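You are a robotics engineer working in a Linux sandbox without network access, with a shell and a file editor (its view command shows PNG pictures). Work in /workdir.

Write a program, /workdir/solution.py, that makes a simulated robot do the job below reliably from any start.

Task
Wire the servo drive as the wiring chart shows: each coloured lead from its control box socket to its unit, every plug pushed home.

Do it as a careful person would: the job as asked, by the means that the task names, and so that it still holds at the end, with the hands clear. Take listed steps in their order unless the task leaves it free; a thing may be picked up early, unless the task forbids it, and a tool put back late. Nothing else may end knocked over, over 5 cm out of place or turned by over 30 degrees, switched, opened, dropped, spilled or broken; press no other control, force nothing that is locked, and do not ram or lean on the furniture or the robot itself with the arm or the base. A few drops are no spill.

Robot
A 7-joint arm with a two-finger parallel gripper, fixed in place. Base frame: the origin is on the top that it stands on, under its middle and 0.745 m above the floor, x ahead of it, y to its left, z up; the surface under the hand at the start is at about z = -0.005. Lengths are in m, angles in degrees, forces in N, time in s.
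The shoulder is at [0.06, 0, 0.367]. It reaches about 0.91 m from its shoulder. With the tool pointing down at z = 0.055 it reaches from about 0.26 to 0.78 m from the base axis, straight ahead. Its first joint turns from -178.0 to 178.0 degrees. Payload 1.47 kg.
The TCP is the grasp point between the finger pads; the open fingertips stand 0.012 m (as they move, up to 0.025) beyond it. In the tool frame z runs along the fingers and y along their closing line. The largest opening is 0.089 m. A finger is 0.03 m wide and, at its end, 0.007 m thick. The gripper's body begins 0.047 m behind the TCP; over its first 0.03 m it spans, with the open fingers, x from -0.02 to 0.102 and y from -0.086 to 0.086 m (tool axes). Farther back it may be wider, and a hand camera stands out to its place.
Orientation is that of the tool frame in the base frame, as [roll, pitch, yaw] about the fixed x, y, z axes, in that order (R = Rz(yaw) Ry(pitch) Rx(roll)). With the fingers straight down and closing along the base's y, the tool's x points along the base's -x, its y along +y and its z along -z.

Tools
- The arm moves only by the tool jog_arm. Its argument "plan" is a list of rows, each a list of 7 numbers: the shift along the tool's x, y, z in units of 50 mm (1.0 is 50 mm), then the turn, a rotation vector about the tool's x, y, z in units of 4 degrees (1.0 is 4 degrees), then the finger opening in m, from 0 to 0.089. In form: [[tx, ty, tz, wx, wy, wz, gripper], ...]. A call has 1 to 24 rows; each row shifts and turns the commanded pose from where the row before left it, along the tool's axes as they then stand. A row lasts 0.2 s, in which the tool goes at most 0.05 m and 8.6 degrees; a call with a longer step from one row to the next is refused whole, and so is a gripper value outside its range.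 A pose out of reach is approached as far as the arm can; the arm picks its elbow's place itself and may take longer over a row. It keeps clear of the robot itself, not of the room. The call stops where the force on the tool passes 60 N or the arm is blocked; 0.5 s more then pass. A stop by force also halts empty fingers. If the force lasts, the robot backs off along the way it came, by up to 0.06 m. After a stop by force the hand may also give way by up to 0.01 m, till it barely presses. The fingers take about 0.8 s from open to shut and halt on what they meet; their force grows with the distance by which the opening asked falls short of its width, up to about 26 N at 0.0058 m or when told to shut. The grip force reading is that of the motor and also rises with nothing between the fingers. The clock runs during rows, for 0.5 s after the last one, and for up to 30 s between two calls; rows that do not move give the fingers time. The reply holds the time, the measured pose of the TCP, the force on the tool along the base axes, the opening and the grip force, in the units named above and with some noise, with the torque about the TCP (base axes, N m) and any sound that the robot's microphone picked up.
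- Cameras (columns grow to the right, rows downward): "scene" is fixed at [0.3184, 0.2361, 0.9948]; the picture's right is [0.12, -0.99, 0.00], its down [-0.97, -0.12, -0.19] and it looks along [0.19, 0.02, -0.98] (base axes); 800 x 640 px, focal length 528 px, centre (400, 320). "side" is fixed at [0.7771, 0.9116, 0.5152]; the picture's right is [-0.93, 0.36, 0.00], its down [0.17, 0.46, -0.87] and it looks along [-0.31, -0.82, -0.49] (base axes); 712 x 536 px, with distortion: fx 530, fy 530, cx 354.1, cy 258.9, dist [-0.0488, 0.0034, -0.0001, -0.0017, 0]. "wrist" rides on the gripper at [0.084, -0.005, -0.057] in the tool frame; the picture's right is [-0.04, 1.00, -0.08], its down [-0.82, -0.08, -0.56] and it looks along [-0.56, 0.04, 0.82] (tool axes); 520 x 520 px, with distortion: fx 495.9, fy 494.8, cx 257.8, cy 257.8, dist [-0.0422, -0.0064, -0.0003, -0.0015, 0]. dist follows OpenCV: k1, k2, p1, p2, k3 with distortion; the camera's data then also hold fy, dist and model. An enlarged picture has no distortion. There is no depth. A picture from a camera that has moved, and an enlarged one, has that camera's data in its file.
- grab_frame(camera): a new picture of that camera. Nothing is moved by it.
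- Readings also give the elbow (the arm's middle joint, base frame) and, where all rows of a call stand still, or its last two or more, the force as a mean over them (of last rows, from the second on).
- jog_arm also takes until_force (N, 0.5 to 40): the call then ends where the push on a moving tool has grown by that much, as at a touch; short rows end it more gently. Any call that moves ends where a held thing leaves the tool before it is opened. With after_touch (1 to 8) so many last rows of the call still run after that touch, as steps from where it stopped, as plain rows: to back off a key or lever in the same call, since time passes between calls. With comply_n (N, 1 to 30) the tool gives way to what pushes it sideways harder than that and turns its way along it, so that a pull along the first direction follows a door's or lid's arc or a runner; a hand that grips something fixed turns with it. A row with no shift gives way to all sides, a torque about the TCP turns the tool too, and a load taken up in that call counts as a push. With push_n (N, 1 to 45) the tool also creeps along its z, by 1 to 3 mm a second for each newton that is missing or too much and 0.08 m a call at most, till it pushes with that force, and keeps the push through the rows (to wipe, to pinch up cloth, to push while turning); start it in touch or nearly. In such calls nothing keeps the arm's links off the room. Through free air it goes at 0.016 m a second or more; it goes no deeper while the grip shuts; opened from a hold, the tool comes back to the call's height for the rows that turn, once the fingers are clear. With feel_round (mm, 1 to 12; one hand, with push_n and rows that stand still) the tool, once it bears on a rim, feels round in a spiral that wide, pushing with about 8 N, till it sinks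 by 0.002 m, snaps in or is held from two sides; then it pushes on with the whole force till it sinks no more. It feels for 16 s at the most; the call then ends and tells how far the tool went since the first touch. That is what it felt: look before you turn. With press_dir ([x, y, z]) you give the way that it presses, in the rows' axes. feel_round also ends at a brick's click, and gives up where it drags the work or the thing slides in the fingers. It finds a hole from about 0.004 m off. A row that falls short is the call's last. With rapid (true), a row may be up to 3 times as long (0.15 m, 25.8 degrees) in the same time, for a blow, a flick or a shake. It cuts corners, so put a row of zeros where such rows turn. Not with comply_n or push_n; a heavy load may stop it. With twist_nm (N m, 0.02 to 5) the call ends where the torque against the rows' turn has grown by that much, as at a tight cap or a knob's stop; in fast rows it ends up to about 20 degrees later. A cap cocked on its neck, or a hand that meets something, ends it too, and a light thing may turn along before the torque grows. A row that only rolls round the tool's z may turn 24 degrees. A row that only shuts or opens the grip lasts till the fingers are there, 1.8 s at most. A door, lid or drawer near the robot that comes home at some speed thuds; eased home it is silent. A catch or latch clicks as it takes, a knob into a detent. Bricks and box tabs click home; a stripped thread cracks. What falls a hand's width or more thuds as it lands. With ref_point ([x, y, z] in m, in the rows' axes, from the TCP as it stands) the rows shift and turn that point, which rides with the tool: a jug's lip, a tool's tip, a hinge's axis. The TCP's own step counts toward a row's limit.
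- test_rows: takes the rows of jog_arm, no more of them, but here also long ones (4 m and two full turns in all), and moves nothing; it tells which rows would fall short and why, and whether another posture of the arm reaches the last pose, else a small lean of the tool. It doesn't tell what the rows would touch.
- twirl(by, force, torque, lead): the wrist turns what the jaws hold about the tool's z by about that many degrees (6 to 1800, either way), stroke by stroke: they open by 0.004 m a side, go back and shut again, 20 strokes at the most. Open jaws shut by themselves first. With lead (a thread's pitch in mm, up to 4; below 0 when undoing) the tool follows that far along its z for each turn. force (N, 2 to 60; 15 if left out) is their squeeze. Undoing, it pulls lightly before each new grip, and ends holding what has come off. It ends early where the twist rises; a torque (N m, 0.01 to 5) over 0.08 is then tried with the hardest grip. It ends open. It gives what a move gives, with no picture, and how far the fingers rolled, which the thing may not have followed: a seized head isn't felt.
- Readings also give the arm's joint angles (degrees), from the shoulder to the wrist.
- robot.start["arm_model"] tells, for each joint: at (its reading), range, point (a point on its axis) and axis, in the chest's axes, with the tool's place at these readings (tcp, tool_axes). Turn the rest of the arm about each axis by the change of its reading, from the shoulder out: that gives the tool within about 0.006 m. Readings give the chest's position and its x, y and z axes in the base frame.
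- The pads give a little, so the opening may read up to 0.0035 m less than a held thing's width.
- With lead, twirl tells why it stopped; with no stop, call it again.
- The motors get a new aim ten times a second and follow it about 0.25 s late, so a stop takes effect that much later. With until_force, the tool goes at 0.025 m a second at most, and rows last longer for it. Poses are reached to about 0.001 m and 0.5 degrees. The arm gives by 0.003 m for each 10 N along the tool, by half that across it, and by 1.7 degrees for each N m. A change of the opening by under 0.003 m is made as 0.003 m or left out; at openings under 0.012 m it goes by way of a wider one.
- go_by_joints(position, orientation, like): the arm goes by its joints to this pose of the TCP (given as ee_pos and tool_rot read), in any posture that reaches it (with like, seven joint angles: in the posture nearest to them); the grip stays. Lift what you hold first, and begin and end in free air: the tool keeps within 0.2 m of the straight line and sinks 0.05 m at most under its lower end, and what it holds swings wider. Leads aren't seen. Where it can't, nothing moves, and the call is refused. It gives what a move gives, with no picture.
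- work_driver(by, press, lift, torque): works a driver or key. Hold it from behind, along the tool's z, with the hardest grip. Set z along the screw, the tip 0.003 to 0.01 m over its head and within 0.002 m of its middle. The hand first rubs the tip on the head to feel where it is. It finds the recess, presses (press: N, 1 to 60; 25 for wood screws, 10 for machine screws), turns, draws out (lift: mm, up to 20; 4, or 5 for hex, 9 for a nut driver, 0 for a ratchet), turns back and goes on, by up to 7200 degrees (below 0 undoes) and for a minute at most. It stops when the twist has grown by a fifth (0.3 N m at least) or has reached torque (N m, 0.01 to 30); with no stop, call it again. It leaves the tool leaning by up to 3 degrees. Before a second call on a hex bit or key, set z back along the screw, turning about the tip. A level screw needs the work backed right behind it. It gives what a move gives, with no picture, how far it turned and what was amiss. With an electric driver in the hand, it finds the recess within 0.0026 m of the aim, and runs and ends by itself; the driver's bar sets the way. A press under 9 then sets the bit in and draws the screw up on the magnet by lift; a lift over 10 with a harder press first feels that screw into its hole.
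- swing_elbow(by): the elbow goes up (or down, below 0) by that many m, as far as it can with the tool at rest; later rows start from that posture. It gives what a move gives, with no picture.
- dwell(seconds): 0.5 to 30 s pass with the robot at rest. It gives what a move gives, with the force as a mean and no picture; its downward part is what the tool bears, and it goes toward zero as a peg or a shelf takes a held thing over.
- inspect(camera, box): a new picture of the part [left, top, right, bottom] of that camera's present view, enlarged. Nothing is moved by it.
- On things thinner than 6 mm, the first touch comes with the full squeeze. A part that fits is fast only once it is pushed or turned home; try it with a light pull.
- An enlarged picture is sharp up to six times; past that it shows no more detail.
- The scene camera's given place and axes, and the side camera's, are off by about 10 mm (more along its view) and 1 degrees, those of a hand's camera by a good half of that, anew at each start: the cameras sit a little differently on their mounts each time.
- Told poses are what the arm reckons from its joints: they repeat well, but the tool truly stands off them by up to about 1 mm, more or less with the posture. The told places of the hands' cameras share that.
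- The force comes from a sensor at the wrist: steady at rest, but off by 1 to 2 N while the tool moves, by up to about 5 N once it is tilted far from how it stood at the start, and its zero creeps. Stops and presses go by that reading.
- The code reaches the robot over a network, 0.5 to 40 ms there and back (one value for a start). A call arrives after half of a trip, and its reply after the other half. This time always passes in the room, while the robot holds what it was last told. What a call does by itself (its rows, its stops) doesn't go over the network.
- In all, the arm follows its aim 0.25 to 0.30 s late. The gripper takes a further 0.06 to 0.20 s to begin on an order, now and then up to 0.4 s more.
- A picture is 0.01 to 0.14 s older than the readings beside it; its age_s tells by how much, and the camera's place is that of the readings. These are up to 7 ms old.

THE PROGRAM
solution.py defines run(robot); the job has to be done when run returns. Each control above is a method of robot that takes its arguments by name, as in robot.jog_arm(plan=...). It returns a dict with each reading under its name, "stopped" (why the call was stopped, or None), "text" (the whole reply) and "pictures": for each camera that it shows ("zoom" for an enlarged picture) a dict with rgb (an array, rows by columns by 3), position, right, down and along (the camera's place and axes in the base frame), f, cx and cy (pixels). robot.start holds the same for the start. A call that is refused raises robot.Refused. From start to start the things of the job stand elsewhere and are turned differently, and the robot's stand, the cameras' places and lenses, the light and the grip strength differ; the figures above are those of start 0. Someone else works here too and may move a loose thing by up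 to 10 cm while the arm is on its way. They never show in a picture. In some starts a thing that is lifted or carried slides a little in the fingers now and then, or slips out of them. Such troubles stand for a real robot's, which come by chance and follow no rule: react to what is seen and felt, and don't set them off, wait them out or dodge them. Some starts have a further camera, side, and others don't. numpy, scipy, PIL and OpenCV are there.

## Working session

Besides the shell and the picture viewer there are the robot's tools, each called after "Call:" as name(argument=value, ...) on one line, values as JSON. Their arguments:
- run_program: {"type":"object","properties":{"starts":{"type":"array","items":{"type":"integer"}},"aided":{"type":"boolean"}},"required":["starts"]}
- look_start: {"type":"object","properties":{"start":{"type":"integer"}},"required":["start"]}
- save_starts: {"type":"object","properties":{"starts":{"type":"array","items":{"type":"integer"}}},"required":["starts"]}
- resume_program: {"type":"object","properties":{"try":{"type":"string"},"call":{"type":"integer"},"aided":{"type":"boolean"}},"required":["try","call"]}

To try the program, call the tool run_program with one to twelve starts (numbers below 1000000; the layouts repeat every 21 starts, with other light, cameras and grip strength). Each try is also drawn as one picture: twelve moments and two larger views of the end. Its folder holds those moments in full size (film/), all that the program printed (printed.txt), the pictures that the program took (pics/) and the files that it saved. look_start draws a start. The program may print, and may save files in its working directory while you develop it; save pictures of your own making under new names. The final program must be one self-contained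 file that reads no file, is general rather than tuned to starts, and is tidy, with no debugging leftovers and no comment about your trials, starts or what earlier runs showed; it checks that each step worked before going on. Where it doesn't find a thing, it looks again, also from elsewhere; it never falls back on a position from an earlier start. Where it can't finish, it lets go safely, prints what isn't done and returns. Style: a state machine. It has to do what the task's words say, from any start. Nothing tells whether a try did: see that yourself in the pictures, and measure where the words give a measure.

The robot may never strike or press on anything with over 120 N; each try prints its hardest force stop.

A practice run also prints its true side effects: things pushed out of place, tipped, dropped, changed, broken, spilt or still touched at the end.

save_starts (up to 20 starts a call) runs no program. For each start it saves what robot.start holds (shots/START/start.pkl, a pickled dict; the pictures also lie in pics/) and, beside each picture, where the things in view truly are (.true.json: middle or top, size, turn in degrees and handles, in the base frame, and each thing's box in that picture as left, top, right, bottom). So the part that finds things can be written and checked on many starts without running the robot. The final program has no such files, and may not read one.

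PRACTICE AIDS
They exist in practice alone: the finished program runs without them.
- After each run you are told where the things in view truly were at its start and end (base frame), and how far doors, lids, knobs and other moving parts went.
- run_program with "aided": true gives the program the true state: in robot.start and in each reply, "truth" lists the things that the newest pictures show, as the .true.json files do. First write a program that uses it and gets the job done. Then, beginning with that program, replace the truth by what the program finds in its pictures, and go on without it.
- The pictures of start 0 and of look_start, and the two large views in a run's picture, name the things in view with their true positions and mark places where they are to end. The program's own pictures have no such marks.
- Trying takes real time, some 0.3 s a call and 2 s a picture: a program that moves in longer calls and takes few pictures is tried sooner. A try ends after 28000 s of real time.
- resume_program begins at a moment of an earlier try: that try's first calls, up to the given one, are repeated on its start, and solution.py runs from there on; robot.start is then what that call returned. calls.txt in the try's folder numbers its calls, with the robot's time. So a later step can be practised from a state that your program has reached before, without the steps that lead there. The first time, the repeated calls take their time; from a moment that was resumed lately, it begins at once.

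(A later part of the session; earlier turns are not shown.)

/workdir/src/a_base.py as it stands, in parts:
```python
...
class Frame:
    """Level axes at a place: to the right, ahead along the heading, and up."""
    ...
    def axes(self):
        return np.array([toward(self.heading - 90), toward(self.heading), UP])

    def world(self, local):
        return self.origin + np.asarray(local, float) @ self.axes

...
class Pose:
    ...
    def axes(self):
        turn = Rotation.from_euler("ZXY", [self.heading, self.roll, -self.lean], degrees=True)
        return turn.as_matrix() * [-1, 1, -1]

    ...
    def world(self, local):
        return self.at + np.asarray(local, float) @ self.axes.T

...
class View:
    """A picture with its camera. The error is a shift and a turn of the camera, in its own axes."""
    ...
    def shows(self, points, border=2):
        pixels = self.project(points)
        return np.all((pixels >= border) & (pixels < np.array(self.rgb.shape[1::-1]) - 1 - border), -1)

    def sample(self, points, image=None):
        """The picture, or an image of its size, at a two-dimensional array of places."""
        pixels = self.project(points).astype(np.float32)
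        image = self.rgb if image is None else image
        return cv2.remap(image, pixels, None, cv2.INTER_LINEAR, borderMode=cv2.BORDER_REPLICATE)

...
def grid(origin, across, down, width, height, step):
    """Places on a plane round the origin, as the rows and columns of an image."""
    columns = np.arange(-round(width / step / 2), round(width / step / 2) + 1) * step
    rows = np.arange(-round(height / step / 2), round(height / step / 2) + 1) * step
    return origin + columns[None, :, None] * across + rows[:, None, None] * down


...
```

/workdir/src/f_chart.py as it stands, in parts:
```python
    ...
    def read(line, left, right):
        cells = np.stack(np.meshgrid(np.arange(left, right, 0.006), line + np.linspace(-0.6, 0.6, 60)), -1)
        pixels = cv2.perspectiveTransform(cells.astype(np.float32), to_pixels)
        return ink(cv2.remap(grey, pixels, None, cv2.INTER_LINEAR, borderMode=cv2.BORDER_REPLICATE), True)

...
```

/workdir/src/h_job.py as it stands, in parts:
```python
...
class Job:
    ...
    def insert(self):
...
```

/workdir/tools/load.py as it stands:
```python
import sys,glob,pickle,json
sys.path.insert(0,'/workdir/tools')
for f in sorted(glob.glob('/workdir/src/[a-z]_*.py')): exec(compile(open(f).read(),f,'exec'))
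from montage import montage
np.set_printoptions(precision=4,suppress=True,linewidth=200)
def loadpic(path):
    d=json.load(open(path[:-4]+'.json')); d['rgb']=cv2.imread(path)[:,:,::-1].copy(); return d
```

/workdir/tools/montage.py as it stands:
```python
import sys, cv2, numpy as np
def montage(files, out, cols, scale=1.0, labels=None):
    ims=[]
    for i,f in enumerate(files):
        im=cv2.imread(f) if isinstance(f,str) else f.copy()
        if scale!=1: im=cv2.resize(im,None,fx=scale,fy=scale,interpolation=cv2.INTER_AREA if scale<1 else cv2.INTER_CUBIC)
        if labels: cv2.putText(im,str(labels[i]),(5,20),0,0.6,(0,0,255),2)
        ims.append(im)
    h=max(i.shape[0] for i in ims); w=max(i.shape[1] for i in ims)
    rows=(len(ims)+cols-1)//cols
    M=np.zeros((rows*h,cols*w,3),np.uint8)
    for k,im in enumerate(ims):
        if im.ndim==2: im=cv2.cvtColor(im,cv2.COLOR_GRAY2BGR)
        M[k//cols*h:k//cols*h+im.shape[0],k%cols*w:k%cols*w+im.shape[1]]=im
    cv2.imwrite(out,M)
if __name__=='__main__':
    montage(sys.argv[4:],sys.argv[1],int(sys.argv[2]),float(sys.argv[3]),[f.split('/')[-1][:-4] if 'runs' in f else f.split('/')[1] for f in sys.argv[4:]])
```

View /workdir/view/a.png

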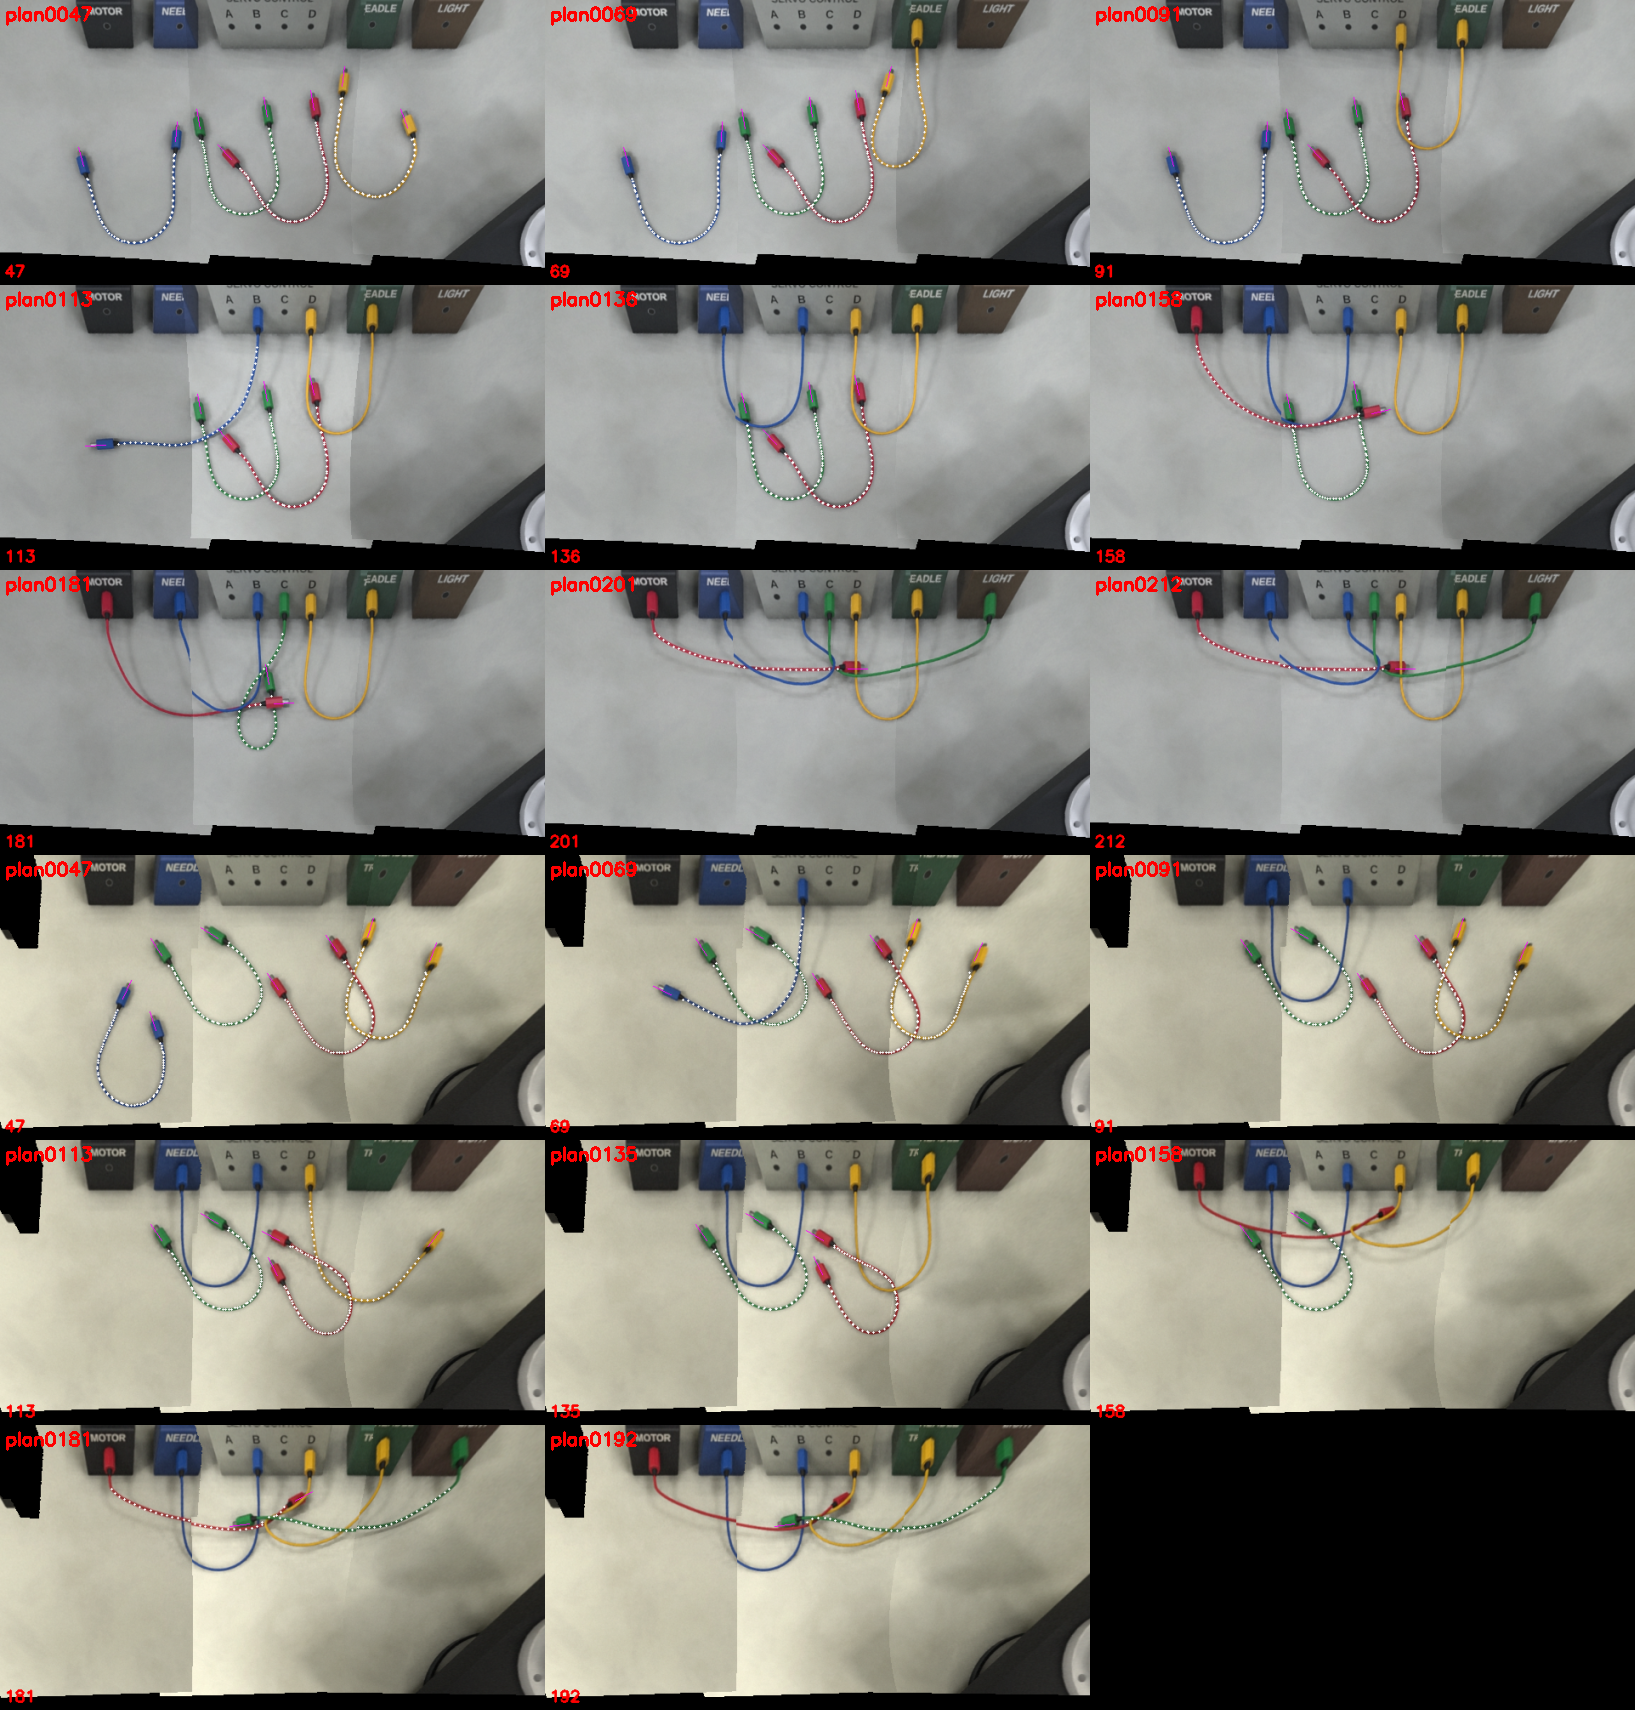

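```bash
cd /workdir && cut -c1-130 runs/007_start0/printed.txt | head -14; grep -B6 -A5 "INSERT yellow 3" runs/012_start0/trace.txt | cut -c1-330;  grep -B6 -A2 "INSERT green 7 -25" runs/012_start3/trace.txt | cut -c1-330; python - <<'E'
import pickle,sys
sys.path.insert(0,'tools')
from montage import montage
fs=[];lb=[]
import cv2
for s in (2,):
    for k in pickle.load(open(f'runs/012_start{s}/kept.pkl','rb')):
        if k['tag']!='table':
            import glob
            f=glob.glob(f"runs/012_start{s}/pics/{k['n']:03d}_wrist.png")
            if f: fs.append(cv2.imread(f[0])[200:,130:390]); lb.append(f"{k['n']} {k['tag']} {k['socket']}")
montage(fs,'view/a.png',9,0.72,lb)
E
```

```text
in 0 0.0092 30.6 [0.552, 0.1059, 0.0565] [-180.0, 0.0, 141.3] F [-0.1, 0.0, -0.6] T [0.01, -0.01, 0.01] g 0.0156 25.8 []
in 1 0.0109 31.4 [0.5531, 0.1046, 0.0562] [-179.9, 0.0, 141.3] F [-0.3, -0.1, -0.1] T [0.02, -0.04, 0.0] g 0.0156 25.7 []
in 2 0.0124 32.1 [0.5543, 0.1037, 0.0562] [-179.9, 0.0, 141.3] F [-0.2, 0.0, -0.5] T [0.01, -0.02, 0.0] g 0.0156 26.0 []
in 3 0.0134 32.9 [0.5556, 0.1036, 0.0569] [-180.0, -0.1, 141.3] F [-1.2, 1.3, 0.4] T [0.02, 0.0, 0.0] g 0.0156 26.3 []
in 4 0.0137 33.6 [0.5559, 0.1035, 0.057] [180.0, -0.2, 141.4] F [-2.1, 2.9, 0.9] T [0.07, 0.08, 0.02] g 0.0156 25.9 []
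in 5 0.0145 34.4 [0.5567, 0.1033, 0.0571] [180.0, -0.3, 141.4] F [-3.6, 4.0, 1.4] T [0.06, 0.04, 0.01] g 0.0156 26.1 []
in 6 0.0170 35.2 [0.5589, 0.102, 0.0569] [179.9, 0.4, 141.7] F [-0.5, 3.2, 0.4] T [0.1, -0.02, 0.07] g 0.0156 25.6 []
in 7 0.0179 35.9 [0.5595, 0.1013, 0.0571] [179.9, 0.3, 141.7] F [-2.7, 3.4, 0.7] T [0.11, -0.04, 0.04] g 0.0156 25.9 []
in 8 0.0187 36.7 [0.5601, 0.1008, 0.0571] [-180.0, 0.1, 141.7] F [-4.2, 4.2, 1.9] T [0.13, 0.04, 0.03] g 0.0156 26.5 []
in 9 0.0190 37.5 [0.5603, 0.1006, 0.0571] [-180.0, 0.1, 141.7] F [-4.7, 4.4, 2.0] T [0.13, 0.04, 0.03] g 0.0156 25.7 []
in 10 0.0194 38.2 [0.5606, 0.1003, 0.0572] [-179.9, 0.0, 141.7] F [-6.2, 5.2, 3.0] T [0.12, 0.06, 0.02] g 0.0156 25.9 []
in 11 0.0198 39.0 [0.561, 0.1001, 0.0572] [-179.9, 0.0, 141.8] F [-9.3, 6.2, 6.1] T [0.04, 0.1, -0.01] g 0.0156 25.7 []
in 12 0.0202 39.7 [0.5614, 0.1, 0.0572] [-179.9, -0.1, 141.8] F [-9.9, 7.2, 6.3] T [0.11, 0.09, 0.0] g 0.0156 25.4 []
in 13 0.0203 40.5 [0.5615, 0.1, 0.0573] [-179.8, -0.2, 141.8] F [-11.7, 7.0, 7.4] T [0.11, 0.16, -0.03] g 0.0156 25.7 []
STATE carry
  76 jog_arm {'plan': 13, 'until_force': 6} 147.6 [0.5172, 0.0825, 0.0575] [-179.8, 9.9, 141.2] F [0.6, -0.3, 0.0] g 0.016 q [1, 30, 8, 131, -42, 17, -94] []
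  77 grab_frame {'camera': 'wrist'} []
STATE insert
  78 jog_arm {'plan': 11, 'until_force': 3} 149.5 [0.5251, 0.0767, 0.0573] [-179.9, 9.9, 141.2] F [0.3, 0.2, -0.3] g 0.016 q [0, 30, 8, 130, -41, 17, -96] ['stopped in row 7: the force on the tool changed by as much as was asked; the commanded pose now lies on the ro']
  79 jog_arm {'plan': 3, 'push_n': 24, 'feel_round': 4} 161.6 [0.5312, 0.0729, 0.0597] [-177.1, 4.1, 141.8] F [-0.6, -0.1, 0.2] g 0.0156 q [-8, 32, 16, 125, -32, 26, -107] ['the tool went since the first touch: [0.0056, -0.0036, 0.0025]', 'stopped in row 3: it sank and bears again, or is held from two sides; the commanded pose i
INSERT yellow 3 0 [ -0.3 -10.    0.5] [-1.2 -2.8  2.9]  stopped in row 3: it sank and bears again, or is held from two sides; the commanded pose is now the measured one
  80 jog_arm {'plan': 17, 'until_force': 3} 162.8 [0.531, 0.0729, 0.0596] [-177.1, 4.2, 141.8] F [0.1, -0.7, 0.4] g 0.0156 q [-8, 32, 16, 125, -32, 26, -106] ['stopped in row 4: the force on the tool changed by as much as was asked; the commanded pose now lies on the ro']
PULL [-1.  -3.   2.8] [0.485  0.5146 0.4   ]
  81 jog_arm {'plan': 1} 163.6 [0.5311, 0.0729, 0.0597] [-177.0, 4.2, 141.8] F [0.0, -0.7, 0.5] g 0.0156 q [-8, 32, 16, 125, -32, 26, -106] []
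  82 grab_frame {'camera': 'wrist'} []
  83 jog_arm {'plan': 3} 165.2 [0.5311, 0.0729, 0.0596] [-177.0, 4.2, 141.8] F [-0.1, -0.5, 0.1] g 0.0236 q [-8, 32, 16, 125, -32, 26, -106] []
STATE carry
  167 jog_arm {'plan': 21, 'until_force': 6} 346.9 [0.3314, -0.7, 0.0662] [-154.7, 9.2, -178.0] F [-0.4, 0.0, -0.4] g 0.0137 q [-61, 64, -10, 74, 22, 17, 98] ['heard: thud']
  168 grab_frame {'camera': 'wrist'} []
STATE insert
  169 jog_arm {'plan': 12, 'until_force': 3} 349.8 [0.3456, -0.7009, 0.0661] [-154.7, 9.1, -178.0] F [-1.3, 0.1, -0.4] g 0.0137 q [-59, 65, -11, 72, 21, 18, 100] ['stopped in row 12: the force on the tool changed by as much as was asked; the commanded pose now lies on the r']
  170 jog_arm {'plan': 3, 'push_n': 24, 'feel_round': 4} 358.6 [0.358, -0.6982, 0.0702] [-153.8, 9.1, -177.6] F [-0.6, -0.4, 0.1] g 0.0 q [-58, 65, -12, 72, 22, 17, 100] ['the tool went since the first touch: [0.0121, 0.0031, 0.004]', 'stopped in row 3: the held thing left the tool; the commanded pose is now the measured one']
INSERT green 7 -25 [-0.3 -5.9 -0.3] [-3.5  6.3  3.8]  stopped in row 3: the held thing left the tool; the commanded pose is now the measured one
  171 jog_arm {'plan': 16, 'until_force': 3} 362.3 [0.3488, -0.6979, 0.0706] [-153.7, 9.2, -177.6] F [-0.1, -0.1, -0.1] g 0.0 q [-58, 64, -11, 74, 22, 16, 99] []
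TROUBLE the plug is not fast
```

View /workdir/view/a.png

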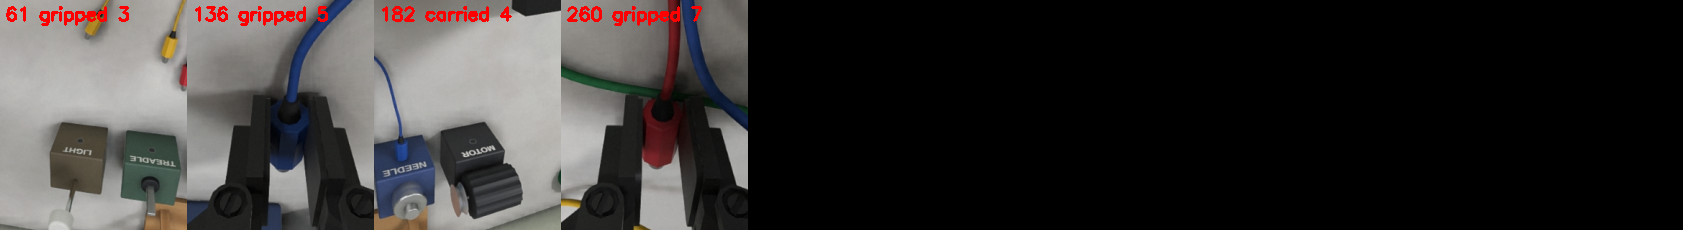

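```bash
cd /workdir && cat > /tmp/g.py <<'E'
exec(open('tools/load.py').read())
rows=pickle.load(open('/tmp/rows.pkl','rb'))
ims=[]
for s in range(21):
    st=pickle.load(open(f'shots/{s}/start.pkl','rb'))
    v=View(st['pictures']['scene']);row=Frame(*rows[s])
    pl=grid(row.world([0,-.25,0]),row.axes[0],-row.axes[1],1.3,0.8,0.003)
    im=v.sample(pl)[:,:,::-1].copy(); im[~v.shows(pl)]=0
    for d in (-.2,-.4,-.5): 
        y=int((.15-d)/.003); im[y,::4]=(0,0,255)
    ims.append(im)
montage(ims,'view/a.png',4,1,list(range(21)))
E
python /tmp/g.py
```

```text
(no output)
```

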